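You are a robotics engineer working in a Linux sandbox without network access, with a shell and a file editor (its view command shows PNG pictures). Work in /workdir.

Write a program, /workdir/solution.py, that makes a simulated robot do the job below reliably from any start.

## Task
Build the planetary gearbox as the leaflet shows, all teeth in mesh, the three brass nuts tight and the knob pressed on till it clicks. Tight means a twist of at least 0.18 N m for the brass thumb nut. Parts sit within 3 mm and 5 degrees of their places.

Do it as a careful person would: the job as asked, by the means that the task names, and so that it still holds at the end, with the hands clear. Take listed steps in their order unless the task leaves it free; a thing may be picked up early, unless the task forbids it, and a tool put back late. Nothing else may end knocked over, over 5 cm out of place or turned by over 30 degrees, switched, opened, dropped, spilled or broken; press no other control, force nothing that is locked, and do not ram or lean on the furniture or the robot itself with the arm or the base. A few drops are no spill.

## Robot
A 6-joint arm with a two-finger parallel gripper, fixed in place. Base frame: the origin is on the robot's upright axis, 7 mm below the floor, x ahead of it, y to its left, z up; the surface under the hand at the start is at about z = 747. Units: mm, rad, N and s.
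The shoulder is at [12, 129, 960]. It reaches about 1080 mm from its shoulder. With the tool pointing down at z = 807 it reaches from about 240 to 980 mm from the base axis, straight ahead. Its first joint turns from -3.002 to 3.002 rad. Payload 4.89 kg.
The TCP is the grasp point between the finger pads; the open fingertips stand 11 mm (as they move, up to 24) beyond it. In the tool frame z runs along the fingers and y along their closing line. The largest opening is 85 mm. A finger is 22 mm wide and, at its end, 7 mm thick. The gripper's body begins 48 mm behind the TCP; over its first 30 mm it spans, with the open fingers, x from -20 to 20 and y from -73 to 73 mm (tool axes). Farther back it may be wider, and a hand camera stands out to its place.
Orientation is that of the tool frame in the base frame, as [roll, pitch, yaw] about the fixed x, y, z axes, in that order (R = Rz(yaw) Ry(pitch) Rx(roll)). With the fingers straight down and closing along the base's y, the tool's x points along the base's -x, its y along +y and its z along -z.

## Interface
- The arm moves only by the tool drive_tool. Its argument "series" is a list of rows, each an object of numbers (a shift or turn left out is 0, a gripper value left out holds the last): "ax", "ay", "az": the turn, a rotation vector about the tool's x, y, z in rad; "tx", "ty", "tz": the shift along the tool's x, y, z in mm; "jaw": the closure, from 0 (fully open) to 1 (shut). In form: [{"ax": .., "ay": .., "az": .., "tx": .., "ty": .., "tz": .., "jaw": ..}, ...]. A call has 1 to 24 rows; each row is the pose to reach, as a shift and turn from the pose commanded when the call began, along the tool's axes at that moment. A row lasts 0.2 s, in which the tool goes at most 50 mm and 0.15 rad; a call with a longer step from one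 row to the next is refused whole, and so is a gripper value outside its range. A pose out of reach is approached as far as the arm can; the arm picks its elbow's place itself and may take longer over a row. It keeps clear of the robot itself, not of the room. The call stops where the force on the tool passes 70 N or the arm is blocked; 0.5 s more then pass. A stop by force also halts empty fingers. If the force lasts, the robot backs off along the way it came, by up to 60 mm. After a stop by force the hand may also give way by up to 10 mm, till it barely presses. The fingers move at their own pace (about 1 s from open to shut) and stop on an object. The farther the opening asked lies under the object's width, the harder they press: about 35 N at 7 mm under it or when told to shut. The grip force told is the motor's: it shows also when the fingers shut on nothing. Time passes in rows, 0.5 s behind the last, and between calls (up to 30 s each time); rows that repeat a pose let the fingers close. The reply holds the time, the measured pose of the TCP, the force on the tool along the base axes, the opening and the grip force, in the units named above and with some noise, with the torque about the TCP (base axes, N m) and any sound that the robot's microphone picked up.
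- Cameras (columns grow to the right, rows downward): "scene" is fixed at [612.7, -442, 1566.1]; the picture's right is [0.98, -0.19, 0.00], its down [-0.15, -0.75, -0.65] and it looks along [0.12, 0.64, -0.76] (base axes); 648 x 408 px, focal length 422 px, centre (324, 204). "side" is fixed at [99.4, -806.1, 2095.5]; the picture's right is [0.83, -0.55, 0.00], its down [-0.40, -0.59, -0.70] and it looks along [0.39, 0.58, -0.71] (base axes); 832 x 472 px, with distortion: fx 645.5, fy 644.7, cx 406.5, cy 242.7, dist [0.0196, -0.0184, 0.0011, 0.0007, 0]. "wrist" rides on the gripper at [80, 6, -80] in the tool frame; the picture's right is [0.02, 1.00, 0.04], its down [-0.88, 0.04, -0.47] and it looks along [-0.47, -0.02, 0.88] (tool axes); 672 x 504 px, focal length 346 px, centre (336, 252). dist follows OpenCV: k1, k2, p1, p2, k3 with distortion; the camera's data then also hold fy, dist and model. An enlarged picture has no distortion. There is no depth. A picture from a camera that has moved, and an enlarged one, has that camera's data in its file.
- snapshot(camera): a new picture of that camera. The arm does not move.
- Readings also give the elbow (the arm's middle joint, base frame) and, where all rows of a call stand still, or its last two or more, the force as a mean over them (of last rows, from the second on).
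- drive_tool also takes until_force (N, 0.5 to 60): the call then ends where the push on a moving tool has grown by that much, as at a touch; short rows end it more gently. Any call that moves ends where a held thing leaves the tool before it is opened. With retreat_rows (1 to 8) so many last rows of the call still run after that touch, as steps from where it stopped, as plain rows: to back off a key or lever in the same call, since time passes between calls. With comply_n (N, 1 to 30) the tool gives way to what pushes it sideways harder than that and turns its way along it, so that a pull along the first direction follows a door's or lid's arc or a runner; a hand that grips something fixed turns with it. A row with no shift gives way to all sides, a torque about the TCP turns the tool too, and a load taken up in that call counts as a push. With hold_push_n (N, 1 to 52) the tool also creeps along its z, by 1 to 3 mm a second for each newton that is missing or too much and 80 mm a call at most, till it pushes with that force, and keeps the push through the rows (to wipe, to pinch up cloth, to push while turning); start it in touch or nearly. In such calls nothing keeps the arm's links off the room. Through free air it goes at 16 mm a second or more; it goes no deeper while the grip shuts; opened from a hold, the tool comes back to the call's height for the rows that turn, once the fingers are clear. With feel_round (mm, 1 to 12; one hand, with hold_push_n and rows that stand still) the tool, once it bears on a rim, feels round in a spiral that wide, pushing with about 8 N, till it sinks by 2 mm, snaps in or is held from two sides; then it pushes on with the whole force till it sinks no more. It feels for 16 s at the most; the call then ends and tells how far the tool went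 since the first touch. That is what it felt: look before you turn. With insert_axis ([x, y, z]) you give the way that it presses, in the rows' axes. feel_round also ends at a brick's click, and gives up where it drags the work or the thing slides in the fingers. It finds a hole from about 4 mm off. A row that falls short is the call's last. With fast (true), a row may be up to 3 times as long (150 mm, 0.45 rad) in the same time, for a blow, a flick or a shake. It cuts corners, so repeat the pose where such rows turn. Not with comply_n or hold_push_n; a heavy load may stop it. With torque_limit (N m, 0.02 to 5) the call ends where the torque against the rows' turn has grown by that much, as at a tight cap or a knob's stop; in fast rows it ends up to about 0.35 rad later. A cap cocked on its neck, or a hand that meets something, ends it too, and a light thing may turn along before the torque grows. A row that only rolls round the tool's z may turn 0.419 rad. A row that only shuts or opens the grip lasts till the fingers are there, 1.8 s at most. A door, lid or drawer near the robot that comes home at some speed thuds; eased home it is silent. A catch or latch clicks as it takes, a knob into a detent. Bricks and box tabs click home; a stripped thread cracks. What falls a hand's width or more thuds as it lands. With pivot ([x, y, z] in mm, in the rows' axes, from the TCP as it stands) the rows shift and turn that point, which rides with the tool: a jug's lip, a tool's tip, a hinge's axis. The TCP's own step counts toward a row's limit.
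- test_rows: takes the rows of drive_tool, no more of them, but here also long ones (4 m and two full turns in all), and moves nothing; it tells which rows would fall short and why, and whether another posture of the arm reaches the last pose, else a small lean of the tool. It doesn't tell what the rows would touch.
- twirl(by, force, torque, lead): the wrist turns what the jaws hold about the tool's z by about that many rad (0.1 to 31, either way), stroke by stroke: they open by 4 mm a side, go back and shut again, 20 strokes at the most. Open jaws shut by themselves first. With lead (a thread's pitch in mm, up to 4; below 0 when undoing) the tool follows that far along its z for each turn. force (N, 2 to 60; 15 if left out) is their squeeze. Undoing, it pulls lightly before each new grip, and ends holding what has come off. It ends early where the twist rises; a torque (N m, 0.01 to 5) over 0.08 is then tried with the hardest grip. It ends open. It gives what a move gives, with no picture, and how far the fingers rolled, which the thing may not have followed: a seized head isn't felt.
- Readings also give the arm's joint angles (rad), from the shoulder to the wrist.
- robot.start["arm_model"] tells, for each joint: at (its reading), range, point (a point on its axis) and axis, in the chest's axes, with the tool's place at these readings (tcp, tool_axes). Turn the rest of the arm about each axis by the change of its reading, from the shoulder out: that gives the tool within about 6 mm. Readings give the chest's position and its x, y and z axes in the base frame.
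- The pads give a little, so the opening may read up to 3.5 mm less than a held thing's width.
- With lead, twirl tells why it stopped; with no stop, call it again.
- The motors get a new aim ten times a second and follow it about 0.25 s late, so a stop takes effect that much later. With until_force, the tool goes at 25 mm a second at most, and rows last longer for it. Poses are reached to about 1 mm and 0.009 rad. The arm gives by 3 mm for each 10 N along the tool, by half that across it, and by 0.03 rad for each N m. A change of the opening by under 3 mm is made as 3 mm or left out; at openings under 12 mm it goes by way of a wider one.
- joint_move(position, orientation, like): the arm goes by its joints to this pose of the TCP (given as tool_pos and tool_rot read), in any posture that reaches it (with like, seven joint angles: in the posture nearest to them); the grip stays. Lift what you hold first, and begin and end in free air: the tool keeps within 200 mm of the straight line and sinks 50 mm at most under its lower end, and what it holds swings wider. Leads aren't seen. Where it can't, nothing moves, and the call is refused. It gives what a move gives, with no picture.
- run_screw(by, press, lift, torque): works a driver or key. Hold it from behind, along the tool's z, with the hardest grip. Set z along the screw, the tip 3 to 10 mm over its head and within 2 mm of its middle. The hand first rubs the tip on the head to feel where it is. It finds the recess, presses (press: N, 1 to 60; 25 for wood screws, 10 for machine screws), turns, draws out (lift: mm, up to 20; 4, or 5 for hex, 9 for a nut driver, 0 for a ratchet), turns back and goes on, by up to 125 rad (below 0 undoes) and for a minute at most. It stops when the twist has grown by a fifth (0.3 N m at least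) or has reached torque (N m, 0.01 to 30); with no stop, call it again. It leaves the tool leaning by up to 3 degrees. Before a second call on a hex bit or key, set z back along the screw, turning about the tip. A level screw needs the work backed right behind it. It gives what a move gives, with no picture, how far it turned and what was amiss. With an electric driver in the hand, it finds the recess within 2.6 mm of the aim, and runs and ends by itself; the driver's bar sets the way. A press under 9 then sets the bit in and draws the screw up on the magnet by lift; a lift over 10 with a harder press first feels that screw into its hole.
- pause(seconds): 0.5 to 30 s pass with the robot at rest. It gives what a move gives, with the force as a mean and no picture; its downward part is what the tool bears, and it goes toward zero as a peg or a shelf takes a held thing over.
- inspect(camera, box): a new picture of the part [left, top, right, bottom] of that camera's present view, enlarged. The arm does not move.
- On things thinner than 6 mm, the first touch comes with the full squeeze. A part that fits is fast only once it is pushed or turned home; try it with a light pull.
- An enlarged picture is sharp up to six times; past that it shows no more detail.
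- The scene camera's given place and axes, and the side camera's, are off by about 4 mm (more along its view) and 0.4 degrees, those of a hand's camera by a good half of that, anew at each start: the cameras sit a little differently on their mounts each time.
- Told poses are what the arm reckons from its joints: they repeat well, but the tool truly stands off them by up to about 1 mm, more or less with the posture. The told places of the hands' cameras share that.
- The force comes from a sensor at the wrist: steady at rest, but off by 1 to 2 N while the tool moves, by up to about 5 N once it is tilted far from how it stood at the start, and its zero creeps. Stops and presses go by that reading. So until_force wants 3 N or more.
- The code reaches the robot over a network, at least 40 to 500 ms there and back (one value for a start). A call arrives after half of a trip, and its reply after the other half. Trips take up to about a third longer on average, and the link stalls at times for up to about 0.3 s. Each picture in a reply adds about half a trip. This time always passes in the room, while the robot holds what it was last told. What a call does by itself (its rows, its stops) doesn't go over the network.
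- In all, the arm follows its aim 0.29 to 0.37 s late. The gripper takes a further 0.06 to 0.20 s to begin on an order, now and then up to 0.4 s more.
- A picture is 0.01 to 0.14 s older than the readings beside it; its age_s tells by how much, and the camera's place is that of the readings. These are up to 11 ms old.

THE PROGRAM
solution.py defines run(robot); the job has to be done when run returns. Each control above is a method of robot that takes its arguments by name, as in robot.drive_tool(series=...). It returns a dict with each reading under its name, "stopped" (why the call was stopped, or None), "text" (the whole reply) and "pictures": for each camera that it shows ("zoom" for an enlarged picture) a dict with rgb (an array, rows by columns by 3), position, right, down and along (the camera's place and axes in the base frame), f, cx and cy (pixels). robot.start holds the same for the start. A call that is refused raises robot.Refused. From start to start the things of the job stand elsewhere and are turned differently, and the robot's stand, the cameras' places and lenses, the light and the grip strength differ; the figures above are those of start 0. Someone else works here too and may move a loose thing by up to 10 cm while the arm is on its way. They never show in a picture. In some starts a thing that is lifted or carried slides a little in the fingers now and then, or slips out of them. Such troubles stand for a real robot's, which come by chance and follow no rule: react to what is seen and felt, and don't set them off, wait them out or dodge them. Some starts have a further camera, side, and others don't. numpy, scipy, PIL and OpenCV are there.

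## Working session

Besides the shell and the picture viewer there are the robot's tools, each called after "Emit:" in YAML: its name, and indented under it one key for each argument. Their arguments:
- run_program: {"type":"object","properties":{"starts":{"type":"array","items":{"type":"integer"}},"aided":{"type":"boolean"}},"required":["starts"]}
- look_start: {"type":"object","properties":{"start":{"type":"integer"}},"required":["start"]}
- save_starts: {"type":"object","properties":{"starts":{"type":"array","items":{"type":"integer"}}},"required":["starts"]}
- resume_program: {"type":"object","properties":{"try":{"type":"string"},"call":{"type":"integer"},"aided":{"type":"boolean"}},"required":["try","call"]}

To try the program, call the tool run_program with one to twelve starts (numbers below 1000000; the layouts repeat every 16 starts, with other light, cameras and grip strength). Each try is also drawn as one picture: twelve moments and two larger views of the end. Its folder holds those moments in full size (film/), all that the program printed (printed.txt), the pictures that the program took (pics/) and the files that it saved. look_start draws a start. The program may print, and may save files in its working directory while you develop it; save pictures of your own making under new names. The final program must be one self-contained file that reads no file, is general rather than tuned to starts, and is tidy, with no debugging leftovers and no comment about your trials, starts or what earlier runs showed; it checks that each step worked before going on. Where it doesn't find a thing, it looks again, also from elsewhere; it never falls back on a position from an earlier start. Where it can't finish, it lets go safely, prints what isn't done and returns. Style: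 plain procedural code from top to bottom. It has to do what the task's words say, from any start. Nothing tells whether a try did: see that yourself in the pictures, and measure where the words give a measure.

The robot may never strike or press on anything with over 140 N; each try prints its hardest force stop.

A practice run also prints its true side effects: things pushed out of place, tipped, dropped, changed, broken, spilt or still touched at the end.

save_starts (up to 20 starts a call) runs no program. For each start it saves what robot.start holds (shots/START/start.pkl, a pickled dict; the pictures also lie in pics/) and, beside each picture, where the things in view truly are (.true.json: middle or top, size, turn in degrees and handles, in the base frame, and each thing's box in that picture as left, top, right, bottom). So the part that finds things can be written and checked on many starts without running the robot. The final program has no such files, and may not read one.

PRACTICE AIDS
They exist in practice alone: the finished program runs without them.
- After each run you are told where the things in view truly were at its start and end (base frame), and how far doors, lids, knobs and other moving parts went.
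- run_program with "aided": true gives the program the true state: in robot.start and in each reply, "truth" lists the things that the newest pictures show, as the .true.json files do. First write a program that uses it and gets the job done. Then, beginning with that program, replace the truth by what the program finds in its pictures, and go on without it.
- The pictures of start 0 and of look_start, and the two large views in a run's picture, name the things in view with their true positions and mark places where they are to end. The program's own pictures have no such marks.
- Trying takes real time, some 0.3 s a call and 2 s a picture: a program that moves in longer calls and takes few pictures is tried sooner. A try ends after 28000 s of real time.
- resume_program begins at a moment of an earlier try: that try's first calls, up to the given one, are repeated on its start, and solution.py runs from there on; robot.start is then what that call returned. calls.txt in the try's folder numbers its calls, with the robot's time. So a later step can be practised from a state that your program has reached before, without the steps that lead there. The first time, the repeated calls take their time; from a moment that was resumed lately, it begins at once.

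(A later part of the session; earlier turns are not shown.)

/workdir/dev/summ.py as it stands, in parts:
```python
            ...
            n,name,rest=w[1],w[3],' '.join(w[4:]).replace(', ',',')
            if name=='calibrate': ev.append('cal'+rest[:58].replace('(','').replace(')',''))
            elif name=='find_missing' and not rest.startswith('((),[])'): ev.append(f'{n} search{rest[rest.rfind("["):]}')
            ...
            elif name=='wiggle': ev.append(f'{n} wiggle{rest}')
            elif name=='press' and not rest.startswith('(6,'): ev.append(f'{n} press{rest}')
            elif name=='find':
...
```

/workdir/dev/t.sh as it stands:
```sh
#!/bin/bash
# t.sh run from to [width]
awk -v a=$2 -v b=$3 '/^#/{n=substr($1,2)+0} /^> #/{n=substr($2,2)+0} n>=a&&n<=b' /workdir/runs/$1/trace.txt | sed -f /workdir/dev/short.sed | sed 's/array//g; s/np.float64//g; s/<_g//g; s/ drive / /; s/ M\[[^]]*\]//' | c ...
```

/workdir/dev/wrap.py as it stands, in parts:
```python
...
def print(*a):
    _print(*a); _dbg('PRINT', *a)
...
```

Emit:
run_program:
  starts: [7,44,63,58,40,11,13,14,5,4,49,34]

```text
start 7: the program ran to its end; ended at 1274 s after 472 calls; force stops 0; side effects: none; picture: runs/018_start7/film.png
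truly, at the start (base frame, mm): gearbox base middle [733.0, 73.0, 766.0], turned -100.0 degrees; ring gear middle [597.0, 301.0, 744.0], turned -147.0 degrees; sun gear middle [610.0, -66.0, 762.0], turned 120.0 degrees; planet gear middle [887.0, 365.0, 748.0], turned 66.0 degrees; planet gear middle [746.0, 374.0, 748.0], turned 130.0 degrees; planet gear middle [627.0, -166.0, 748.0], turned 14.0 degrees; planet carrier middle [903.0, -255.0, 741.0], turned -39.0 degrees; shaft bush middle [704.0, -154.0, 744.0], turned 2.0 degrees; brass thumb nut middle [701.0, -231.0, 745.0], turned -98.0 degrees; brass thumb nut middle [826.0, 331.0, 745.0], turned -107.0 degrees; brass thumb nut middle [805.0, 282.0, 745.0], turned -162.0 degrees; drive knob middle [735.0, -91.0, 750.0], turned 1.0 degrees; extruder cover middle [607.0, -400.0, 744.0], turned -67.0 degrees
truly, at the end (base frame, mm): gearbox base middle [733.0, 76.0, 766.0], turned -99.0 degrees; ring gear middle [733.0, 76.0, 762.0], turned 158.0 degrees; sun gear middle [733.0, 76.0, 779.0], turned -25.0 degrees; planet gear middle [719.0, 113.0, 765.0], turned -21.0 degrees; planet gear middle [772.0, 70.0, 765.0], turned 99.0 degrees; planet gear middle [709.0, 45.0, 765.0], turned 75.0 degrees; planet carrier middle [730.0, 85.0, 780.0], turned 21.0 degrees; shaft bush middle [734.0, 76.0, 786.0], turned 10.0 degrees; brass thumb nut middle [708.0, 45.0, 792.0], turned -173.0 degrees; brass thumb nut middle [719.0, 113.0, 792.0], turned 100.0 degrees; brass thumb nut middle [772.0, 70.0, 792.0], turned 85.0 degrees; drive knob middle [733.0, 76.0, 807.0], turned 36.0 degrees; leaflet middle [1046.0, 92.0, 865.0], turned -85.0 degrees
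The gearbox is built: teeth in mesh, nuts tight, knob clicked on.

start 44: the program ran to its end; ended at 1786 s after 658 calls; force stops 0; side effects: none; picture: runs/018_start44/film.png
truly, at the start (base frame, mm): gearbox base middle [848.0, 64.0, 771.0], turned -156.0 degrees; ring gear middle [791.0, 302.0, 748.0], turned -12.0 degrees; sun gear middle [718.0, -52.0, 766.0], turned -171.0 degrees; planet gear middle [700.0, 464.0, 751.0], turned 56.0 degrees; planet gear middle [1074.0, 255.0, 751.0], turned -78.0 degrees; planet gear middle [1039.0, 313.0, 751.0], turned -107.0 degrees; planet carrier middle [602.0, 142.0, 744.0], turned 131.0 degrees; shaft bush middle [834.0, -244.0, 748.0], turned 74.0 degrees; brass thumb nut middle [598.0, -169.0, 748.0], turned 70.0 degrees; brass thumb nut middle [766.0, -90.0, 748.0], turned -7.0 degrees; brass thumb nut middle [925.0, -46.0, 748.0], turned 119.0 degrees; drive knob middle [825.0, 510.0, 754.0], turned 28.0 degrees
truly, at the end (base frame, mm): gearbox base middle [848.0, 64.0, 771.0], turned -156.0 degrees; ring gear middle [848.0, 64.0, 766.0], turned -29.0 degrees; sun gear middle [848.0, 64.0, 784.0], turned -164.0 degrees; planet gear middle [807.0, 68.0, 770.0], turned 36.0 degrees; planet gear middle [865.0, 26.0, 770.0], turned -156.0 degrees; planet gear middle [873.0, 97.0, 770.0], turned -59.0 degrees; planet carrier middle [853.0, 54.0, 786.0], turned -156.0 degrees; shaft bush middle [849.0, 64.0, 791.0], turned 141.0 degrees; brass thumb nut middle [807.0, 68.0, 798.0], turned -101.0 degrees; brass thumb nut middle [873.0, 97.0, 798.0], turned 172.0 degrees; brass thumb nut middle [865.0, 26.0, 798.0], turned -94.0 degrees; drive knob middle [848.0, 64.0, 814.0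], turned -43.0 degrees; leaflet middle [1100.0, -12.0, 865.0], turned -95.0 degrees
The gearbox is built: teeth in mesh, nuts tight, knob clicked on.

start 63: the program ran to its end; ended at 1535 s after 605 calls; force stops 0; side effects: none; picture: runs/018_start63/film.png
truly, at the start (base frame, mm): gearbox base middle [773.0, 65.0, 766.0], turned -164.0 degrees; ring gear middle [767.0, 244.0, 746.0], turned -78.0 degrees; sun gear middle [618.0, 38.0, 762.0], turned -51.0 degrees; planet gear middle [701.0, -229.0, 749.0], turned -116.0 degrees; planet gear middle [784.0, 498.0, 749.0], turned 78.0 degrees; planet gear middle [712.0, -366.0, 749.0], turned -119.0 degrees; planet carrier middle [841.0, -312.0, 742.0], turned 128.0 degrees; shaft bush middle [711.0, -117.0, 746.0], turned 95.0 degrees; brass thumb nut middle [809.0, -118.0, 746.0], turned 139.0 degrees; brass thumb nut middle [569.0, 348.0, 746.0], turned 25.0 degrees; brass thumb nut middle [859.0, 278.0, 746.0], turned -115.0 degrees; drive knob middle [544.0, 257.0, 751.0], turned 80.0 degrees
truly, at the end (base frame, mm): gearbox base middle [774.0, 64.0, 766.0], turned -164.0 degrees; ring gear middle [774.0, 64.0, 762.0], turned -107.0 degrees; sun gear middle [774.0, 64.0, 779.0], turned -51.0 degrees; planet gear middle [784.0, 27.0, 766.0], turned -165.0 degrees; planet gear middle [800.0, 91.0, 766.0], turned 75.0 degrees; planet gear middle [737.0, 73.0, 766.0], turned -165.0 degrees; planet carrier middle [777.0, 54.0, 780.0], turned -164.0 degrees; shaft bush middle [774.0, 64.0, 785.0], turned 157.0 degrees; brass thumb nut middle [784.0, 27.0, 791.0], turned -80.0 degrees; brass thumb nut middle [737.0, 73.0, 791.0], turned 141.0 degrees; brass thumb nut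 middle [800.0, 91.0, 791.0], turned 38.0 degrees; drive knob middle [774.0, 64.0, 806.0], turned 70.0 degrees; leaflet middle [1056.0, 78.0, 882.0], turned -95.0 degrees
The gearbox is built: teeth in mesh, nuts tight, knob clicked on.

start 58: the program ran to its end; ended at 1788 s after 549 calls; force stops 0; side effects: none; picture: runs/018_start58/film.png
truly, at the start (base frame, mm): gearbox base middle [768.0, 119.0, 768.0], turned -96.0 degrees; ring gear middle [740.0, 332.0, 745.0], turned -96.0 degrees; sun gear middle [560.0, 204.0, 763.0], turned -63.0 degrees; planet gear middle [671.0, -152.0, 748.0], turned 79.0 degrees; planet gear middle [787.0, -44.0, 748.0], turned -1.0 degrees; planet gear middle [554.0, 94.0, 748.0], turned -126.0 degrees; planet carrier middle [806.0, -201.0, 741.0], turned 117.0 degrees; shaft bush middle [643.0, -23.0, 745.0], turned -161.0 degrees; brass thumb nut middle [838.0, 389.0, 745.0], turned -122.0 degrees; brass thumb nut middle [510.0, 444.0, 745.0], turned 172.0 degrees; brass thumb nut middle [776.0, 471.0, 745.0], turned 27.0 degrees; drive knob middle [602.0, 443.0, 751.0], turned -135.0 degrees
truly, at the end (base frame, mm): gearbox base middle [765.0, 119.0, 768.0], turned -94.0 degrees; ring gear middle [765.0, 119.0, 763.0], turned -136.0 degrees; sun gear middle [765.0, 119.0, 782.0], turned 97.0 degrees; planet gear middle [741.0, 84.0, 767.0], turned 131.0 degrees; planet gear middle [807.0, 116.0, 767.0], turned -12.0 degrees; planet gear middle [746.0, 157.0, 767.0], turned 107.0 degrees; planet carrier middle [759.0, 110.0, 783.0], turned 146.0 degrees; shaft bush middle [765.0, 119.0, 789.0], turned -167.0 degrees; brass thumb nut middle [807.0, 116.0, 796.0], turned 116.0 degrees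; brass thumb nut middle [741.0, 84.0, 796.0], turned 40.0 degrees; brass thumb nut middle [746.0, 157.0, 796.0], turned -90.0 degrees; drive knob middle [765.0, 119.0, 812.0], turned -142.0 degrees; leaflet middle [1004.0, 192.0, 862.0], turned -80.0 degrees
The gearbox is built: teeth in mesh, nuts tight, knob clicked on.

start 40: the program ran to its end; ended at 1288 s after 525 calls; force stops 0; side effects: none; picture: runs/018_start40/film.png
truly, at the start (base frame, mm): gearbox base middle [700.0, 155.0, 776.0], turned -1.0 degrees; ring gear middle [678.0, 347.0, 754.0], turned -24.0 degrees; sun gear middle [806.0, 26.0, 771.0], turned -11.0 degrees; planet gear middle [417.0, -26.0, 758.0], turned 80.0 degrees; planet gear middle [837.0, 451.0, 758.0], turned 70.0 degrees; planet gear middle [831.0, -276.0, 758.0], turned 97.0 degrees; planet carrier middle [603.0, 0.0, 751.0], turned -157.0 degrees; shaft bush middle [414.0, 337.0, 754.0], turned 61.0 degrees; brass thumb nut middle [567.0, -278.0, 755.0], turned -140.0 degrees; brass thumb nut middle [732.0, -10.0, 755.0], turned 169.0 degrees; brass thumb nut middle [534.0, 123.0, 755.0], turned -93.0 degrees; drive knob middle [969.0, 360.0, 760.0], turned 117.0 degrees
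truly, at the end (base frame, mm): gearbox base middle [700.0, 155.0, 776.0], turned -1.0 degrees; ring gear middle [699.0, 155.0, 772.0], turned -28.0 degrees; sun gear middle [700.0, 155.0, 789.0], turned -15.0 degrees; planet gear middle [665.0, 136.0, 775.0], turned 123.0 degrees; planet gear middle [700.0, 194.0, 775.0], turned 124.0 degrees; planet gear middle [733.0, 135.0, 775.0], turned 75.0 degrees; planet carrier middle [691.0, 150.0, 790.0], turned 119.0 degrees; shaft bush middle [700.0, 155.0, 795.0], turned -112.0 degrees; brass thumb nut middle [733.0, 135.0, 802.0], turned 147.0 degrees; brass thumb nut middle [665.0, 136.0, 802.0], turned -152.0 degrees; brass thumb nut middle [701.0, 194.0, 802.0], turned -156.0 degrees; drive knob middle [700.0, 155.0, 817.0], turned 105.0 degrees; leaflet middle [982.0, 43.0, 879.0], turned -84.0 degrees
The gearbox is built: teeth in mesh, nuts tight, knob clicked on.

start 11: the program ran to its end; ended at 1269 s after 460 calls; force stops 0; side effects: none; picture: runs/018_start11/film.png
truly, at the start (base frame, mm): gearbox base middle [676.0, 265.0, 761.0], turned 102.0 degrees; ring gear middle [584.0, 483.0, 738.0], turned -85.0 degrees; sun gear middle [622.0, -111.0, 756.0], turned -46.0 degrees; planet gear middle [753.0, 507.0, 742.0], turned -124.0 degrees; planet gear middle [620.0, 666.0, 742.0], turned 24.0 degrees; planet gear middle [467.0, 192.0, 742.0], turned -156.0 degrees; planet carrier middle [510.0, 12.0, 734.0], turned 175.0 degrees; shaft bush middle [525.0, 103.0, 738.0], turned 138.0 degrees; brass thumb nut middle [707.0, 132.0, 739.0], turned 76.0 degrees; brass thumb nut middle [502.0, -78.0, 739.0], turned 86.0 degrees; brass thumb nut middle [504.0, 627.0,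 739.0], turned -108.0 degrees; drive knob middle [484.0, 728.0, 744.0], turned -80.0 degrees; red thumb nut middle [712.0, -185.0, 739.0], turned -55.0 degrees; extruder cover middle [612.0, -268.0, 737.0], turned -68.0 degrees; extruder body middle [591.0, -385.0, 738.0], turned -36.0 degrees
truly, at the end (base frame, mm): gearbox base middle [676.0, 265.0, 761.0], turned 102.0 degrees; ring gear middle [675.0, 265.0, 757.0], turned -104.0 degrees; sun gear middle [676.0, 265.0, 775.0], turned -4.0 degrees; planet gear middle [703.0, 234.0, 760.0], turned 156.0 degrees; planet gear middle [689.0, 305.0, 760.0], turned 60.0 degrees; planet gear middle [634.0, 256.0, 760.0], turned -156.0 degrees; planet carrier middle [683.0, 257.0, 777.0], turned -138.0 degrees; shaft bush middle [676.0, 265.0, 782.0], turned 118.0 degrees; brass thumb nut middle [634.0, 256.0, 789.0], turned -60.0 degrees; brass thumb nut middle [703.0, 233.0, 789.0], turned -61.0 degrees; brass thumb nut middle [689.0, 305.0, 789.0], turned 67.0 degrees; drive knob middle [676.0, 265.0, 805.0], turned -124.0 degrees; leaflet middle [939.0, 232.0, 873.0], turned -85.0 degrees
The gearbox is built: teeth in mesh, nuts tight, knob clicked on.

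start 13: the program ran to its end; ended at 1447 s after 561 calls; force stops 0; side effects: none; picture: runs/018_start13/film.png
truly, at the start (base frame, mm): gearbox base middle [733.0, 172.0, 764.0], turned 152.0 degrees; ring gear middle [705.0, 562.0, 742.0], turned 53.0 degrees; sun gear middle [524.0, 232.0, 760.0], turned -170.0 degrees; planet gear middle [713.0, -234.0, 746.0], turned 140.0 degrees; planet gear middle [691.0, -29.0, 746.0], turned 81.0 degrees; planet gear middle [946.0, 573.0, 746.0], turned 59.0 degrees; planet carrier middle [794.0, -82.0, 739.0], turned -118.0 degrees; shaft bush middle [441.0, 310.0, 742.0], turned -122.0 degrees; brass thumb nut middle [738.0, 402.0, 743.0], turned -149.0 degrees; brass thumb nut middle [863.0, 12.0, 743.0], turned -13.0 degrees; brass thumb nut middle [818.0, 415.0, 743.0], turned -67.0 degrees; drive knob middle [578.0, -148.0, 748.0], turned 120.0 degrees; extruder cover middle [606.0, -292.0, 743.0], turned -58.0 degrees; extruder body middle [600.0, -465.0, 742.0], turned -48.0 degrees; red thumb nut middle [709.0, -359.0, 743.0], turned -90.0 degrees; red thumb nut middle [764.0, -407.0, 743.0], turned -101.0 degrees
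truly, at the end (base frame, mm): gearbox base middle [733.0, 172.0, 764.0], turned 152.0 degrees; ring gear middle [732.0, 172.0, 760.0], turned 9.0 degrees; sun gear middle [733.0, 172.0, 777.0], turned -171.0 degrees; planet gear middle [772.0, 173.0, 763.0], turned 117.0 degrees; planet gear middle [714.0, 138.0, 763.0], turned 140.0 degrees; planet gear middle [712.0, 205.0, 763.0], turned -27.0 degrees; planet carrier middle [742.0, 172.0, 778.0], turned -88.0 degrees; shaft bush middle [733.0, 172.0, 784.0], turned 162.0 degrees; brass thumb nut middle [772.0, 173.0, 790.0], turned -81.0 degrees; brass thumb nut middle [714.0, 137.0, 790.0], turned 75.0 degrees; brass thumb nut middle [712.0, 205.0, 790.0], turned -30.0 degrees; drive knob middle [733.0, 172.0, 805.0], turned 128.0 degrees; leaflet middle [1025.0, 199.0, 862.0], turned -95.0 degrees
The gearbox is built: teeth in mesh, nuts tight, knob clicked on.

start 14: the program ran to its end; ended at 1312 s after 511 calls; force stops 0; side effects: none; picture: runs/018_start14/film.png
truly, at the start (base frame, mm): gearbox base middle [680.0, 28.0, 766.0], turned -76.0 degrees; ring gear middle [579.0, 235.0, 744.0], turned -81.0 degrees; sun gear middle [527.0, -7.0, 762.0], turned 143.0 degrees; planet gear middle [635.0, 433.0, 747.0], turned -14.0 degrees; planet gear middle [515.0, -111.0, 747.0], turned 175.0 degrees; planet gear middle [576.0, 380.0, 747.0], turned -65.0 degrees; planet carrier middle [641.0, -287.0, 740.0], turned 122.0 degrees; shaft bush middle [749.0, -195.0, 744.0], turned 19.0 degrees; brass thumb nut middle [516.0, 373.0, 744.0], turned -80.0 degrees; brass thumb nut middle [868.0, 242.0, 744.0], turned -165.0 degrees; brass thumb nut middle [459.0, -149.0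, 744.0], turned 34.0 degrees; drive knob middle [464.0, -259.0, 750.0], turned 0.0 degrees
truly, at the end (base frame, mm): gearbox base middle [680.0, 28.0, 766.0], turned -76.0 degrees; ring gear middle [680.0, 28.0, 762.0], turned -111.0 degrees; sun gear middle [680.0, 28.0, 780.0], turned 154.0 degrees; planet gear middle [669.0, -11.0, 765.0], turned 23.0 degrees; planet gear middle [719.0, 38.0, 765.0], turned -145.0 degrees; planet gear middle [652.0, 57.0, 765.0], turned -145.0 degrees; planet carrier middle [677.0, 18.0, 781.0], turned 165.0 degrees; shaft bush middle [680.0, 28.0, 787.0], turned 79.0 degrees; brass thumb nut middle [669.0, -11.0, 793.0], turned -115.0 degrees; brass thumb nut middle [652.0, 57.0, 793.0], turned 148.0 degrees; brass thumb nut middle [719.0, 38.0, 793.0], turned 22.0 degrees; drive knob middle [680.0, 28.0, 809.0], turned 34.0 degrees; leaflet middle [943.0, -68.0, 866.0], turned -80.0 degrees
The gearbox is built: teeth in mesh, nuts tight, knob clicked on.

start 5: the program ran to its end; ended at 1226 s after 487 calls; force stops 0; side effects: none; picture: runs/018_start5/film.png
truly, at the start (base frame, mm): gearbox base middle [676.0, 144.0, 777.0], turned -97.0 degrees; ring gear middle [646.0, 349.0, 754.0], turned -94.0 degrees; sun gear middle [583.0, -173.0, 772.0], turned -143.0 degrees; planet gear middle [805.0, 429.0, 758.0], turned 109.0 degrees; planet gear middle [454.0, 282.0, 758.0], turned 6.0 degrees; planet gear middle [486.0, 107.0, 758.0], turned 171.0 degrees; planet carrier middle [794.0, -41.0, 751.0], turned -111.0 degrees; shaft bush middle [440.0, 365.0, 754.0], turned -124.0 degrees; brass thumb nut middle [426.0, 492.0, 755.0], turned 14.0 degrees; brass thumb nut middle [491.0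, 201.0, 755.0], turned 17.0 degrees; brass thumb nut middle [691.0, -203.0, 755.0], turned -121.0 degrees; drive knob middle [803.0, 105.0, 760.0], turned -65.0 degrees
truly, at the end (base frame, mm): gearbox base middle [676.0, 144.0, 777.0], turned -97.0 degrees; ring gear middle [676.0, 144.0, 773.0], turned -138.0 degrees; sun gear middle [676.0, 145.0, 791.0], turned -118.0 degrees; planet gear middle [651.0, 111.0, 776.0], turned 130.0 degrees; planet gear middle [660.0, 182.0, 776.0], turned -86.0 degrees; planet gear middle [717.0, 139.0, 776.0], turned 154.0 degrees; planet carrier middle [686.0, 143.0, 792.0], turned -97.0 degrees; shaft bush middle [676.0, 145.0, 798.0], turned -178.0 degrees; brass thumb nut middle [651.0, 111.0, 805.0], turned -69.0 degrees; brass thumb nut middle [717.0, 139.0, 805.0], turned -35.0 degrees; brass thumb nut middle [659.0, 183.0, 805.0], turned 66.0 degrees; drive knob middle [676.0, 145.0, 821.0], turned -59.0 degrees; leaflet middle [987.0, 96.0, 870.0], turned -92.0 degrees
The gearbox is built: teeth in mesh, nuts tight, knob clicked on.

start 4: the program ran to its end; ended at 1287 s after 439 calls; force stops 0; side effects: none; picture: runs/018_start4/film.png
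truly, at the start (base frame, mm): gearbox base middle [606.0, -25.0, 770.0], turned 165.0 degrees; ring gear middle [673.0, 227.0, 749.0], turned -87.0 degrees; sun gear middle [746.0, -384.0, 766.0], turned -7.0 degrees; planet gear middle [821.0, 119.0, 752.0], turned 90.0 degrees; planet gear middle [684.0, 358.0, 752.0], turned -95.0 degrees; planet gear middle [502.0, 256.0, 752.0], turned -136.0 degrees; planet carrier middle [720.0, -218.0, 746.0], turned -31.0 degrees; shaft bush middle [468.0, -334.0, 749.0], turned -82.0 degrees; brass thumb nut middle [605.0, 391.0, 749.0], turned 89.0 degrees; brass thumb nut middle [584.0, -139.0, 749.0], turned 73.0 degrees; brass thumb nut middle [780.0, -8.0, 749.0], turned -105.0 degrees; drive knob middle [672.0, -367.0, 755.0], turned 46.0 degrees; extruder cover middle [548.0, -448.0, 749.0], turned -119.0 degrees; red thumb nut middle [644.0, -450.0, 749.0], turned -53.0 degrees; extruder body middle [570.0, -567.0, 749.0], turned -78.0 degrees
truly, at the end (base frame, mm): gearbox base middle [605.0, -24.0, 770.0], turned 164.0 degrees; ring gear middle [605.0, -24.0, 766.0], turned -109.0 degrees; sun gear middle [605.0, -24.0, 783.0], turned -6.0 degrees; planet gear middle [594.0, -62.0, 769.0], turned -162.0 degrees; planet gear middle [578.0, 4.0, 769.0], turned 174.0 degrees; planet gear middle [643.0, -15.0, 769.0], turned -138.0 degrees; planet carrier middle [598.0, -17.0, 784.0], turned 44.0 degrees; shaft bush middle [605.0, -24.0, 789.0], turned -24.0 degrees; brass thumb nut middle [578.0, 3.0, 796.0], turned 18.0 degrees; brass thumb nut middle [595.0, -62.0, 796.0], turned 39.0 degrees; brass thumb nut middle [642.0, -15.0, 796.0], turned -131.0 degrees; drive knob middle [605.0, -24.0, 810.0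], turned 54.0 degrees; leaflet middle [989.0, 40.0, 876.0], turned -84.0 degrees
The gearbox is built: teeth in mesh, nuts tight, knob clicked on.

start 49: the program ran to its end; ended at 1289 s after 513 calls; force stops 0; side effects: none; picture: runs/018_start49/film.png
truly, at the start (base frame, mm): gearbox base middle [812.0, 226.0, 777.0], turned 11.0 degrees; ring gear middle [742.0, 509.0, 753.0], turned -164.0 degrees; sun gear middle [951.0, 53.0, 772.0], turned -87.0 degrees; planet gear middle [635.0, 400.0, 757.0], turned -46.0 degrees; planet gear middle [928.0, 552.0, 757.0], turned -45.0 degrees; planet gear middle [645.0, -48.0, 757.0], turned 180.0 degrees; planet carrier middle [960.0, -116.0, 749.0], turned 17.0 degrees; shaft bush middle [823.0, 649.0, 753.0], turned -8.0 degrees; brass thumb nut middle [862.0, 13.0, 753.0], turned 26.0 degrees; brass thumb nut middle [827.0, -84.0, 753.0], turned 166.0 degrees; brass thumb nut middle [634.0, 529.0, 753.0], turned -141.0 degrees; drive knob middle [578.0, 298.0, 759.0], turned 68.0 degrees
truly, at the end (base frame, mm): gearbox base middle [812.0, 226.0, 777.0], turned 11.0 degrees; ring gear middle [812.0, 226.0, 772.0], turned -135.0 degrees; sun gear middle [812.0, 226.0, 791.0], turned -66.0 degrees; planet gear middle [804.0, 268.0, 776.0], turned 18.0 degrees; planet gear middle [853.0, 211.0, 776.0], turned -103.0 degrees; planet gear middle [780.0, 197.0, 776.0], turned -79.0 degrees; planet carrier middle [823.0, 222.0, 792.0], turned -109.0 degrees; shaft bush middle [812.0, 226.0, 798.0], turned -75.0 degrees; brass thumb nut middle [804.0, 268.0, 805.0], turned -87.0 degrees; brass thumb nut middle [779.0, 198.0, 805.0], turned 51.0 degrees; brass thumb nut middle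 [853.0, 212.0, 805.0], turned 51.0 degrees; drive knob middle [812.0, 226.0, 822.0], turned 56.0 degrees; leaflet middle [1108.0, 173.0, 870.0], turned -88.0 degrees
The gearbox is built: teeth in mesh, nuts tight, knob clicked on.

start 34: the program ran to its end; ended at 1460 s after 493 calls; force stops 0; side effects: none; picture: runs/018_start34/film.png
truly, at the start (base frame, mm): gearbox base middle [771.0, 107.0, 774.0], turned -82.0 degrees; ring gear middle [803.0, 325.0, 753.0], turned -76.0 degrees; sun gear middle [661.0, -236.0, 770.0], turned -159.0 degrees; planet gear middle [498.0, -25.0, 757.0], turned -81.0 degrees; planet gear middle [654.0, 383.0, 757.0], turned -10.0 degrees; planet gear middle [858.0, -260.0, 757.0], turned -114.0 degrees; planet carrier middle [779.0, -111.0, 750.0], turned 100.0 degrees; shaft bush middle [573.0, -31.0, 753.0], turned 117.0 degrees; brass thumb nut middle [473.0, 289.0, 754.0], turned 16.0 degrees; brass thumb nut middle [647.0, 94.0, 754.0], turned 176.0 degrees; brass thumb nut middle [645.0, 296.0, 754.0], turned 96.0 degrees; drive knob middle [960.0, 382.0, 759.0], turned -137.0 degrees
truly, at the end (base frame, mm): gearbox base middle [770.0, 107.0, 774.0], turned -83.0 degrees; ring gear middle [770.0, 108.0, 770.0], turned -100.0 degrees; sun gear middle [770.0, 108.0, 787.0], turned -128.0 degrees; planet gear middle [809.0, 112.0, 774.0], turned -53.0 degrees; planet gear middle [747.0, 138.0, 774.0], turned -101.0 degrees; planet gear middle [756.0, 72.0, 774.0], turned -29.0 degrees; planet carrier middle [765.0, 116.0, 788.0], turned 37.0 degrees; shaft bush middle [770.0, 108.0, 794.0], turned 126.0 degrees; brass thumb nut middle [756.0, 72.0, 800.0], turned 149.0 degrees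; brass thumb nut middle [808.0, 112.0, 800.0], turned -32.0 degrees; brass thumb nut middle [747.0, 138.0, 800.0], turned -159.0 degrees; drive knob middle [770.0, 108.0, 814.0], turned 52.0 degrees; leaflet middle [1016.0, 20.0, 889.0], turned -96.0 degrees
The gearbox is built: teeth in mesh, nuts tight, knob clicked on.
```

```bash
cd /workdir
rm -rf old/v3b; cp -r src old/v3b; sed -i "s/elif name=='press' and not rest.startswith('(6,'): ev.append(f'{n} press{rest}')/elif name=='press' and not rest.startswith('(6,'): ev.append('p'+rest[1:3])/; s/ev.append('cal'+rest\[:58\]/ev.append('cal'+rest[:12]/" dev/summ.py; python3 dev/summ.py 018 | sed 's/; #[0-9]* insert F//g; s/; #[0-9]* search\[\])//g; s/INJECT/INJ/g; s/ travel//g' | grep -v "^    min"
```

```text
018_start11 calTrue,1.042; <ri su pl pl pl>; INJ 177 carrier 6/16 d186; #188 exam ca; #192 tilted[11.5, -3.88]; <ca> nX n6 n5; <nu> nX n11 n3; <nu> nX n7 n3; <nu>; #339 exam buF; INJ 352 bush 11/14 d22; #369 exam bu; #373 tilted[33.89, 18.3]FLIP; #384 put_down; #394 exam bu; #394 tilted[51.25, 25.55]FLIP; #405 put_down; <bu>; #454 heard: snap; p30; <kn>; cpu 132 start 72704 wall 1853
018_start13 calTrue,0.970; <ri>; INJ 99 sun 5/12 d136; #139 wiggle(0.7,([ 0.32,-0.2 ,0.22])); <su pl>; INJ 176 planet 15/20 d84; #195 exam pl; #201 tilted[9.45, -25.74]; INJ 209 planet 10/11 d178; #210 put_down; INJ 229 planet 8/13 d58; #251 exam pl; #257 tilted[-8.37, -25.22]; <pl>; #295 put_down; #317 wiggle(0.7,([-0.04,0.61,0.45])); <pl ca> nX n8 n7; <nu> nX n4 n3; <nu> nX n4 n3; <nu>; #478 DROP@drive<travel<insert; #488 exam bu; #492 tilted[53.21, 21.18]FLIP; #503 put_down; <bu>; #551 heard: snap; <kn>; cpu 144 start 72678 wall 1935
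018_start14 calTrue,1.008; INJ 42 ring 6/13 d194; #53 exam ri; #57 tilted[-4.08, 8.72]; <ri su>; INJ 106 planet 6/15 d140; #107 heard: thud; INJ 136 planet 10/12 d41; #155 exam pl; #161 on_seat; <pl pl pl>; #217 pick None; #217 check_hold F; #228 exam caF; INJ 244 carrier settle 0/3 d33; #262 exam ca; #266 on_seat; <ca> nX n5 n3; <nu> nX n3 n3; <nu> nX n5 n3; <nu>; #405 DROP@drive<travel<insert; #424 exam bu; #428 tilted[0.07, 0.36]FLIP; #439 put_down; #450 exam bu; #450 tilted[-56.01, 12.03]FLIP; #461 put_down; <bu>; #505 heard: snap; p30; <kn>; cpu 221 start 72694 wall 1896
018_start34 calTrue,0.952; <ri su>; #103 wiggle(0.7,([0.5 ,0.06,0.64])); <pl>; INJ 122 planet go 0/4 d39; #141 exam pl; #147 on_seat; <pl pl>; INJ 180 carrier 6/13 d134; #197 exam ca; #201 tilted[1.9, -16.18]; #217 wiggle(0.7,([ 0.17,-0.52,0.32])); <ca>; INJ 232 nut 8/10 d39; #249 exam nu; #253 on_seat nX n3 n3; <nu> nX n3 n4; <nu> nX n5 n2; <nu bu>; #402 put_down; INJ 414 knob 3/11 d152; #425 exam kn; #429 tilted[-0.22, 0.08]FLIP; #440 put_down; #450 exam kn; #450 tilted[-53.79, -19.74]FLIP; #461 put_down; #482 wiggle(0.7,([0.46,0.19,1.6 ])); #487 heard: snap; p30; <kn>; cpu 237 start 72704 wall 2195
018_start4 calTrue,0.961; <ri>; INJ 69 sun 10/18 d165; <su>; INJ 107 planet 5/15 d180; INJ 126 planet 7/15 d97; #163 wiggle(0.7,([0.05,0.22,0.58])); <pl pl>; INJ 200 planet 6/19 d312; <pl ca> nX nX n8 n3; <nu> nX nX n10 n3; <nu> nX nX nX n3 n3; <nu>; #407 wiggle(0.7,([ 0.26,0.18,-0.6 ])); <bu>; #428 wiggle(0.7,([0.61,0.04,1.81])); #433 heard: snap; p30; <kn>; cpu 70 start 72643 wall 1917
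018_start40 calTrue,0.965; <ri su>; #123 wiggle(0.7,([-0.18,-0.05,0.53])); <pl pl pl ca> nX n3 n3; <nu>; INJ 236 nut 7/11 d69; #253 exam nu; INJ 265 nut 2/5 d49; #282 exam nu; #286 tilted[-45.38, -34.98]FLIP; #297 put_down nX n3 n3; <nu>; #348 DROP@drive<travel<insert nX n3 n3; <nu>; INJ 405 bush 9/18 d180; #429 exam bu; #433 tilted[17.4, -54.57]FLIP; #444 put_down; INJ 459 bush settle 0/3 d4; #476 exam bu; #480 on_seat; <bu>; #496 put_down; p30; #519 heard: snap; p45; <kn>; cpu 142 start 72704 wall 1804
018_start44 calTrue,1.034; <ri su>; #99 put_down; <pl>; #137 put_down; <pl>; INJ 171 planet 17/20 d58; #190 exam pl; <pl ca> nX nX nX nX nX nX n8 n7; <nu>; #306 pick None; #306 check_hold F nX nX nX nX nX nX nX n8 n8; <nu> nX nX nX nX nX nX nX nX nX nX nX n10 n11; <nu>; INJ 496 bush press 1/12 d4; #514 exam bu; #518 on_seat; <bu>; INJ 531 knob 14/21 d137; #548 exam kn; #552 tilted[9.53, -21.04]FLIP; #564 put_down; #575 exam kn; #575 tilted[-54.83, -16.63]FLIP; INJ 583 knob 11/19 d228; #584 put_down; #594 exam kn; #598 tilted[0.06, 0.0]FLIP; #609 put_down; #619 exam kn; #619 tilted[-54.54, -17.54]FLIP; #630 put_down; p30; #652 heard: snap; p45; <kn>; cpu 278 start 72645 wall 3036
018_start49 calTrue,1.073; INJ 70 ring 12/15 d96; #87 exam ri; #91 tilted[-3.62, 9.67]; <ri su>; #145 wiggle(0.7,([-0.08,0.17,0.57])); <pl>; INJ 162 planet 8/15 d181; #163 heard: thud; INJ 181 planet 8/10 d44; #200 exam pl; INJ 216 planet go 0/5 d44; #235 exam pl; #254 wiggle(0.7,([0.05,0.36,0.48])); <pl>; #274 put_down; #298 wiggle(0.7,([-0.26,0.01,0.86])); <pl ca> nX n3 n3; <nu> nX n9 n4; <nu> nX n7 n4; <nu>; #459 put_down; <bu>; #501 wiggle(0.7,([-0.25,-0.19,1.84])); p30; #507 heard: snap; p45; <kn>; cpu 132 start 72646 wall 1954
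018_start5 calTrue,1.019; <ri>; INJ 90 sun go 4/9 d0; #108 exam su; #113 on_seat; <su pl>; #156 wiggle(0.7,([-0.12,0.11,0.24])); <pl>; #179 wiggle(0.7,([ 0.1 ,-0.25,0.23])); <pl ca>; #211 DROP@drive<go<pick; #211 pick None; #211 check_hold F nX n3 n3; <nu>; INJ 271 nut 12/19 d99; #291 exam nu; #301 exam nu; #301 tilted[-0.21, 0.17]FLIP; #312 put_down; #322 exam nu; #322 tilted[-57.1, 4.72]FLIP; INJ 330 nut 11/19 d221; #331 put_down; #341 exam nu; #345 tilted[42.1, -7.47]; #356 put_down nX n5 n3; <nu> nX n9 n3; <nu>; #454 wiggle(0.7,([ 0.19,0.11,-0.76])); <bu>; #481 heard: snap; p30; <kn>; cpu 181 start 72645 wall 1751
018_start58 calTrue,1.031; <ri>; INJ 86 sun 9/13 d50; #104 exam su; #109 tilted[47.02, -24.34]FLIP; #120 put_down; #132 exam suF; INJ 145 sun 5/11 d101; #166 exam su; #171 tilted[-10.9, 51.71]FLIP; #183 put_down; <su>; #222 wiggle(0.7,([ 0.04,-0.03,0.3 ])); <pl>; INJ 239 planet 15/17 d41; #259 exam pl; #265 tilted[0.44, -3.76]; #278 wiggle(0.7,([-0.28,0.6 ,22.18])); #279 wiggle(1.0,([-0.08,0.1 ,0.58])); <pl pl ca>; INJ 340 nut go 0/5 d42; #357 exam nu; #361 on_seat n6 n3; <nu> n7 n3; #418 check_work F; #422 on_seat n3 n3; #445 check_work F; #449 on_seat n2 n3; <nu> n5 n3; <nu bu>; #543 heard: snap; p30; <kn>; cpu 271 start 72678 wall 2492
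018_start63 calTrue,0.929; #39 pick None; #39 check_hold F; #50 exam riF; <ri su pl>; #143 wiggle(0.7,([-0.38,0.27,1.41])); <pl>; INJ 160 planet 7/20 d297; INJ 179 planet 10/16 d104; #201 exam pl; #207 tilted[5.07, -17.58]; INJ 218 planet go 1/5 d37; #237 exam pl; #243 tilted[4.89, 0.27]; #263 wiggle(0.7,([-0. ,0.08,-0.28])); <pl>; #278 DROP@drive<travel<insert; #294 DROP@drive<travel<insert; #322 wiggle(0.7,([ 0.09,0.2 ,-0.06])); <ca> nX nX nX nX nX n10 nX n7 nX n12 n9; <nu>; INJ 423 nut 11/12 d37; #440 exam nu; #444 on_seat nX nX nX n11 n11; <nu> nX nX nX n8 n9; <nu bu>; #570 DROP@drive<travel<insert; p30; #599 heard: snap; p45; <kn>; cpu 166 start 72671 wall 2494
018_start7 calTrue,0.969; INJ 45 ring 6/15 d227; #56 exam ri; #60 tilted[-1.9, 4.51]; <ri>; INJ 89 sun 5/11 d106; #111 exam su; #116 tilted[-3.5, -20.53]; INJ 124 sun 3/10 d107; #146 exam su; #151 tilted[-31.79, -42.26]FLIP; #162 put_down; <su>; #190 pick None; #190 check_hold F; <pl pl pl>; INJ 278 carrier 11/19 d183; #289 exam ca; #293 tilted[-0.65, -9.35]; <ca> n4 n3; <nu> n4 n3; <nu> n9 n3; <nu bu>; #461 wiggle(0.7,([-0.26,-0.24,1.72])); #466 heard: snap; p30; <kn>; cpu 229 start 72677 wall 1986
```

```bash
cd /workdir && for r in 44 63 4 49 58; do echo "== $r"; grep "torque_limit\| twirl " runs/018_start$r/trace.txt | sed -E 's/^(#[0-9]+) t[0-9.]+ (\w+) [^ ]+ \[[^]]*\] y[-0-9.]+ F\[[^,]*, [^,]*, ([^]]*)\] M\[[^,]*, [^,]*, ([^]]*)\] op([0-9.]+) g([0-9.]+) (.*)/\2 F\3 M\4 g\6 \7/; s/\{.hold_push_n.: 8, .torque_limit.: ([0-9.]+)\}/L\1/; s/twirl.*rolled: ([0-9.]+).*strokes: [0-9]+/tw\1/; s/stopped in row ([0-9]+): the torque grew.*/STOP\1/; s/ \| stopped: the twist at the wrist rose.*/T/; s/drive //' | tr '\n' ';' | cut -c1-1100; echo; done; dev/t.sh 018_start58 416 422 170
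```

```text
== 44
tw18.151;tw15.708;tw0.663T;F6.2 M0.04 g17.2 L0.3 ;F6.9 M0.1 g17.2 L0.28 ;F7.4 M0.12 g29.5 L0.25 ;F6.6 M0.13 g29.0 L0.22 ;tw0.0T;F8.2 M0.09 g17.2 L0.3 ;F8.0 M0.11 g18.0 L0.28 ;F0.4 M-0.06 g30.3 L0.25 STOP8;F-0.1 M-0.1 g29.4 L0.25 STOP7;tw18.5;tw15.708;tw0.506T;F6.6 M0.06 g16.3 L0.3 ;F5.9 M0.08 g16.1 L0.28 ;F8.0 M0.11 g29.4 L0.25 ;F5.9 M0.15 g29.7 L0.22 ;tw0.0T;F7.2 M0.07 g16.1 L0.3 ;F9.0 M0.15 g16.7 L0.28 ;F8.5 M0.12 g28.8 L0.25 ;F1.2 M-0.1 g29.2 L0.22 STOP8;F0.4 M-0.14 g30.1 L0.22 STOP8;tw18.675;tw15.708;tw0.332T;F6.3 M0.05 g15.3 L0.3 ;F5.9 M0.09 g16.2 L0.28 ;F6.5 M0.15 g29.4 L0.25 ;F7.1 M0.12 g29.7 L0.22 ;tw0.0T;F5.0 M0.08 g15.8 L0.3 ;F6.8 M0.04 g17.2 L0.28 ;F6.6 M0.1 g29.0 L0.25 ;F6.9 M0.07 g30.1 L0.22 ;tw0.0T;F5.3 M0.08 g15.4 L0.3 ;F4.4 M0.07 g16.0 L0.28 ;F7.9 M0.09 g29.8 L0.25 ;F-0.3 M-0.1 g29.8 L0.22 STOP10;F-0.4 M-0.08 g29.6 L0.22 STOP11;

== 63
tw17.977;tw15.708;tw7.138T;F6.9 M0.08 g17.6 L0.3 ;F7.1 M0.09 g17.0 L0.28 ;F7.9 M0.15 g30.8 L0.25 ;F8.6 M0.15 g30.6 L0.22 ;tw0.0T;F6.0 M0.09 g16.6 L0.3 ;F0.3 M-0.15 g16.7 L0.28 STOP10;F7.1 M0.1 g16.5 L0.28 ;F0.7 M-0.16 g29.9 L0.25 STOP7;F5.5 M0.13 g31.1 L0.25 ;F0.6 M-0.17 g29.8 L0.22 STOP12;F0.9 M-0.18 g30.9 L0.22 STOP9;tw19.199;tw15.708;tw5.341T;F5.7 M0.05 g18.1 L0.3 ;F5.6 M0.1 g18.1 L0.28 ;F5.6 M0.19 g30.9 L0.25 ;F0.5 M-0.14 g30.1 L0.22 STOP11;F0.7 M-0.08 g31.2 L0.22 STOP11;tw18.5;tw15.708;tw6.964T;F6.7 M0.07 g18.6 L0.3 ;F5.6 M0.08 g17.9 L0.28 ;F6.4 M0.1 g31.2 L0.25 ;F-0.3 M-0.08 g30.4 L0.22 STOP8;F-0.2 M-0.07 g31.0 L0.22 STOP9;

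== 4
tw18.5;tw15.708;tw9.774T;F7.1 M0.12 g18.9 L0.3 ;F6.5 M0.17 g24.2 L0.28 ;F0.7 M-0.14 g49.8 L0.25 STOP8;F-0.2 M-0.18 g52.3 L0.25 STOP3;tw18.675;tw15.708;tw9.774T;F7.2 M0.15 g17.4 L0.3 ;F7.1 M0.14 g24.3 L0.28 ;F0.7 M-0.15 g50.0 L0.25 STOP10;F0.7 M-0.18 g51.3 L0.25 STOP3;tw18.675;tw15.708;tw9.774T;F6.9 M0.13 g18.2 L0.3 ;F7.5 M0.11 g24.2 L0.28 ;F8.3 M0.29 g50.1 L0.25 ;F1.9 M-0.3 g51.5 L0.22 STOP3;F0.7 M-0.27 g51.0 L0.22 STOP3;

== 49
tw18.326;tw14.678T;F8.1 M0.06 g14.6 L0.3 ;F1.4 M-0.16 g40.8 L0.28 STOP3;F1.3 M-0.19 g42.5 L0.28 STOP3;tw18.5;tw14.678T;F6.4 M0.08 g15.8 L0.3 ;F1.6 M-0.19 g43.7 L0.28 STOP9;F1.9 M-0.24 g43.7 L0.28 STOP4;tw18.5;tw14.678T;F7.4 M0.09 g15.8 L0.3 ;F1.3 M-0.17 g43.3 L0.28 STOP7;F1.3 M-0.06 g43.7 L0.28 STOP4;

== 58
tw18.326;tw12.566;tw8.011T;F0.7 M-0.1 g24.1 L0.3 STOP6;F0.2 M-0.08 g20.3 L0.3 STOP3;tw18.675;tw15.708;tw4.887T;F0.3 M-0.1 g23.9 L0.3 STOP7;F0.1 M-0.15 g18.6 L0.3 STOP3;tw0.0T;F-0.5 M-0.08 g25.0 L0.3 STOP3;F0.4 M-0.05 g25.4 L0.3 STOP3;tw0.0T;F-0.1 M-0.08 g24.6 L0.3 STOP2;F-0.6 M-0.2 g25.6 L0.3 STOP3;tw18.675;tw15.708;tw4.869T;F-0.3 M0.0 g17.0 L0.3 STOP5;F0.1 M-0.07 g19.4 L0.3 STOP3;

#416 t1345.0 drive<go<withdraw [751.3,156.9,841.7] y-2.742 F[0.2,0.4,-0.4] op34.8 g0.0  
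#417 t1347.2 drive<travel<hover [752.1,156.0,846.9] y-2.92 F[0.2,0.5,-0.4] op85.2 g0.1  
  fit[522] nut best_of [418] [750.02,155.98,786.55] yaw -23.82 tilt [-0.06,-0.01] d [-0.96,0.38,-0.83] m=0.93
> #418 t1347.2 check_work (False,False)
#419 t1350.0 drive<travel<hover [769.1,117.4,847.0] y-2.974 F[-0.1,0.6,-0.1] op85.2 g0.0  
  fit[524] base check_base [420] [767.41,117.38,736.81] yaw -5.56 tilt [0.04,-0.01] d [-1.35,-0.31,-0.27] m=0.79
> #420 t1350.0 check_base (True,'[767.41,117.38,737.07] yaw -5.56 tilt [0.0,0.0]')
SNAP 420 recover
> #420 t1350.0 recover (True,None)
#421 t1353.1 drive<travel<hover [749.9,155.9,852.1] y-2.92 F[0.3,0.2,-0.2] op85.2 g0.0  
  fit[526] nut best_of [422] [749.89,155.87,786.59] yaw -23.79 tilt [-0.06,-0.02] d [-0.13,-0.11,0.04] m=0.87
> #422 t1353.1 find ('nut','[749.89,155.87,786.59] yaw -23.79 tilt [-0.06,-0.02]')
> #422 t1353.1 on_seat True
```

```bash
cd /workdir && grep " twirl " runs/018_start44/trace.txt | head -3 | cut -c1-60; cat > solution.py <<'E'
import numpy as np
def run(robot):
    def show(tag, r):
        T = robot.snapshot(camera='wrist')['truth']
        b = [t for t in T if t['name'] == 'gearbox base'][0]
        n = min([t for t in T if t['name'] == 'brass thumb nut'], key=lambda t: np.hypot(*(np.array(t['centre']) - r['tool_pos'])[:2]))
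        print(tag, f"base{b['yaw']} rel{(n['yaw']-b['yaw'])%360:.0f} Fz{r['contact_force'][2]}", r['moment'][2], r['grip_force'], r.get('fingers rolled', ''), (r['stopped'] or '')[:60], *[l for l in r['text'].split('\n') if 'heard' in l])
        return r
    def nip(sq, push, step, n, limit):
        robot.drive_tool(series=[dict(jaw=1 - (26.2 - sq) / 85), {}])
        kw = dict(hold_push_n=push) if push else {}
        if push: robot.drive_tool(series=[{}] * 4, **kw)
        y = robot.pause(seconds=0.5)['tool_rot'][2]
        r = show(f'sq{sq} push{push} step{step} L{limit}', robot.drive_tool(series=[dict(az=step * k) for k in range(1, n + 1)], torque_limit=limit, **kw))
        robot.drive_tool(series=[dict(jaw=0.58), {}])
        back = (r['tool_rot'][2] - y + np.pi) % (2 * np.pi) - np.pi
        robot.drive_tool(series=[dict(az=back * k / 5) for k in (1, 2, 3, 4, 5, 5)])
    show('start', robot.start)
    nip(12, 8, 0.03, 12, 0.12)
    nip(12, 8, 0.03, 12, 0.15)
    nip(12, 8, 0.03, 12, 0.18)
    nip(12, 8, 0.03, 12, 0.3)
    nip(12, 8, 0.03, 12, 0.3)
    nip(12, 8, 0.08, 8, 0.25)
    nip(12, 8, 0.08, 8, 0.3)
    nip(12, 4, 0.08, 8, 0.3)
    nip(12, 0, 0.08, 8, 0.25)
    nip(12, 0, 0.08, 8, 0.3)
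    nip(26, 0, 0.08, 8, 0.3)
    nip(26, 0, 0.2, 5, 0.3)
    nip(26, 0, 0.2, 5, 0.3)
    nip(26, 0, 0.4, 3, 0.3)
    show('twirl', robot.twirl(by=31, force=15, torque=0.26, lead=1.0))
    robot.drive_tool(series=[dict(tz=-20), dict(tz=-40)])
E
```

```text
#256 t485.8 twirl _g<mount<_g [864.5, 25.6, 825.6] y0.333 F[
#257 t549.0 twirl _g<mount<_g [865.5, 25.6, 822.3] y0.332 F[
#258 t571.9 twirl _g<mount<_g [865.1, 25.6, 822.1] y-2.576 F
```

Emit:
resume_program:
  try: "018_start44"
  call: 259
  aided: true

```text
start 44: the program ran to its end; ended at 798 s after 96 calls; force stops 0; side effects: none; picture: runs/019_start44/film.png
truly, at the start (base frame, mm): gearbox base middle [848.0, 64.0, 771.0], turned -156.0 degrees; ring gear middle [791.0, 302.0, 748.0], turned -12.0 degrees; sun gear middle [718.0, -52.0, 766.0], turned -171.0 degrees; planet gear middle [700.0, 464.0, 751.0], turned 56.0 degrees; planet gear middle [1074.0, 255.0, 751.0], turned -78.0 degrees; planet gear middle [1039.0, 313.0, 751.0], turned -107.0 degrees; planet carrier middle [602.0, 142.0, 744.0], turned 131.0 degrees; shaft bush middle [834.0, -244.0, 748.0], turned 74.0 degrees; brass thumb nut middle [598.0, -169.0, 748.0], turned 70.0 degrees; brass thumb nut middle [766.0, -90.0, 748.0], turned -7.0 degrees; brass thumb nut middle [925.0, -46.0, 748.0], turned 119.0 degrees; drive knob middle [825.0, 510.0, 754.0], turned 28.0 degrees
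truly, at the end (base frame, mm): gearbox base middle [848.0, 63.0, 771.0], turned -156.0 degrees; ring gear middle [848.0, 64.0, 766.0], turned -29.0 degrees; sun gear middle [848.0, 63.0, 784.0], turned -164.0 degrees; planet gear middle [807.0, 68.0, 770.0], turned 36.0 degrees; planet gear middle [865.0, 25.0, 770.0], turned -156.0 degrees; planet gear middle [873.0, 97.0, 770.0], turned -59.0 degrees; planet carrier middle [853.0, 54.0, 786.0], turned -156.0 degrees; shaft bush middle [834.0, -244.0, 748.0], turned 74.0 degrees; brass thumb nut middle [598.0, -169.0, 748.0], turned 70.0 degrees; brass thumb nut middle [766.0, -90.0, 748.0], turned -7.0 degrees; brass thumb nut middle [865.0, 25.0, 798.0], turned -125.0 degrees; drive knob middle [825.0, 510.0, 754.0], turned 28.0 degrees; leaflet middle [1100.0, -12.0, 865.0], turned -95.0 degrees; extruder cover middle [731.0, -379.0, 747.0], turned -54.0 degrees
start base-156.0 rel67 Fz-0.6 -0.01 0.1  
sq12 push8 step0.03 L0.12 base-156.0 rel67 Fz-0.3 -0.05 29.5  stopped in row 3: the torque grew by the amount asked; the c
sq12 push8 step0.03 L0.15 base-156.0 rel64 Fz-0.1 -0.13 29.9  stopped in row 7: the torque grew by the amount asked; the c
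sq12 push8 step0.03 L0.18 base-156.0 rel63 Fz0.4 -0.13 29.6  stopped in row 6: the torque grew by the amount asked; the c
sq12 push8 step0.03 L0.3 base-156.0 rel60 Fz6.6 0.17 29.2  
sq12 push8 step0.03 L0.3 base-156.0 rel58 Fz0.1 -0.11 29.4  stopped in row 12: the torque grew by the amount asked; the 
sq12 push8 step0.08 L0.25 base-156.0 rel57 Fz0.7 -0.16 29.2  stopped in row 4: the torque grew by the amount asked; the c
sq12 push8 step0.08 L0.3 base-156.0 rel56 Fz0.3 -0.11 29.8  stopped in row 5: the torque grew by the amount asked; the c
sq12 push4 step0.08 L0.3 base-156.0 rel47 Fz3.4 0.15 30.2  
sq12 push0 step0.08 L0.25 base-156.0 rel47 Fz0.3 -0.22 28.8  stopped in row 5: the torque grew by the amount asked; the c
sq12 push0 step0.08 L0.3 base-156.0 rel47 Fz-0.7 0.12 29.5  
sq26 push0 step0.08 L0.3 base-156.0 rel47 Fz-0.6 0.12 29.8  
sq26 push0 step0.2 L0.3 base-156.0 rel47 Fz0.0 0.13 29.9  
sq26 push0 step0.2 L0.3 base-156.0 rel45 Fz-0.1 0.14 30.0  
sq26 push0 step0.4 L0.3 base-156.0 rel40 Fz0.3 0.22 29.9  
twirl base-156.0 rel31 Fz-0.6 -0.01 0.0 6.58
```

```bash
cd /workdir && grep " twirl " runs/018_start49/trace.txt runs/018_start11/trace.txt runs/018_start40/trace.txt | grep rose | cut -c1-60; cat > solution.py <<'E'
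import numpy as np
def run(robot):
    def show(tag, r):
        T = robot.snapshot(camera='wrist')['truth']
        b = [t for t in T if t['name'] == 'gearbox base'][0]
        n = min([t for t in T if t['name'] == 'brass thumb nut'], key=lambda t: np.hypot(*(np.array(t['centre']) - r['tool_pos'])[:2]))
        print(tag, f"b{b['yaw']:.0f} rel{(n['yaw']-b['yaw'])%360:.0f} M{r['moment'][2]} g{r['grip_force']:.0f}", r.get('fingers rolled', ''), (r['stopped'] or '')[:60], *[l for l in r['text'].split('\n') if 'heard' in l], end=';')
        return r
    show('start', robot.start)
    for sq, n in ((4, 16), (7, 16), (12, 24)):
        robot.drive_tool(series=[dict(jaw=1 - (24.5 - sq) / 85), {}])
        robot.drive_tool(series=[{}] * 4, hold_push_n=15)
        print()
        for k in range(n):
            show('', robot.drive_tool(series=[dict(az=0.025), dict(az=0.05)], hold_push_n=15))
    show('open', robot.drive_tool(series=[dict(jaw=0.58), {}]))
    robot.drive_tool(series=[dict(tz=-20), dict(tz=-40)])
E
```

```text
runs/018_start49/trace.txt:#346 t735.1 twirl _g<mount<_g [80
runs/018_start49/trace.txt:#388 t940.7 twirl _g<mount<_g [77
runs/018_start49/trace.txt:#428 t1149.0 twirl _g<mount<_g [8
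runs/018_start11/trace.txt:#235 t554.9 twirl _g<mount<_g [63
runs/018_start11/trace.txt:#275 t790.1 twirl _g<mount<_g [70
runs/018_start11/trace.txt:#313 t1015.8 twirl _g<mount<_g [6
runs/018_start40/trace.txt:#208 t457.6 twirl _g<mount<_g [70
runs/018_start40/trace.txt:#320 t813.4 twirl _g<mount<_g [66
runs/018_start40/trace.txt:#377 t1031.1 twirl _g<mount<_g [7
```

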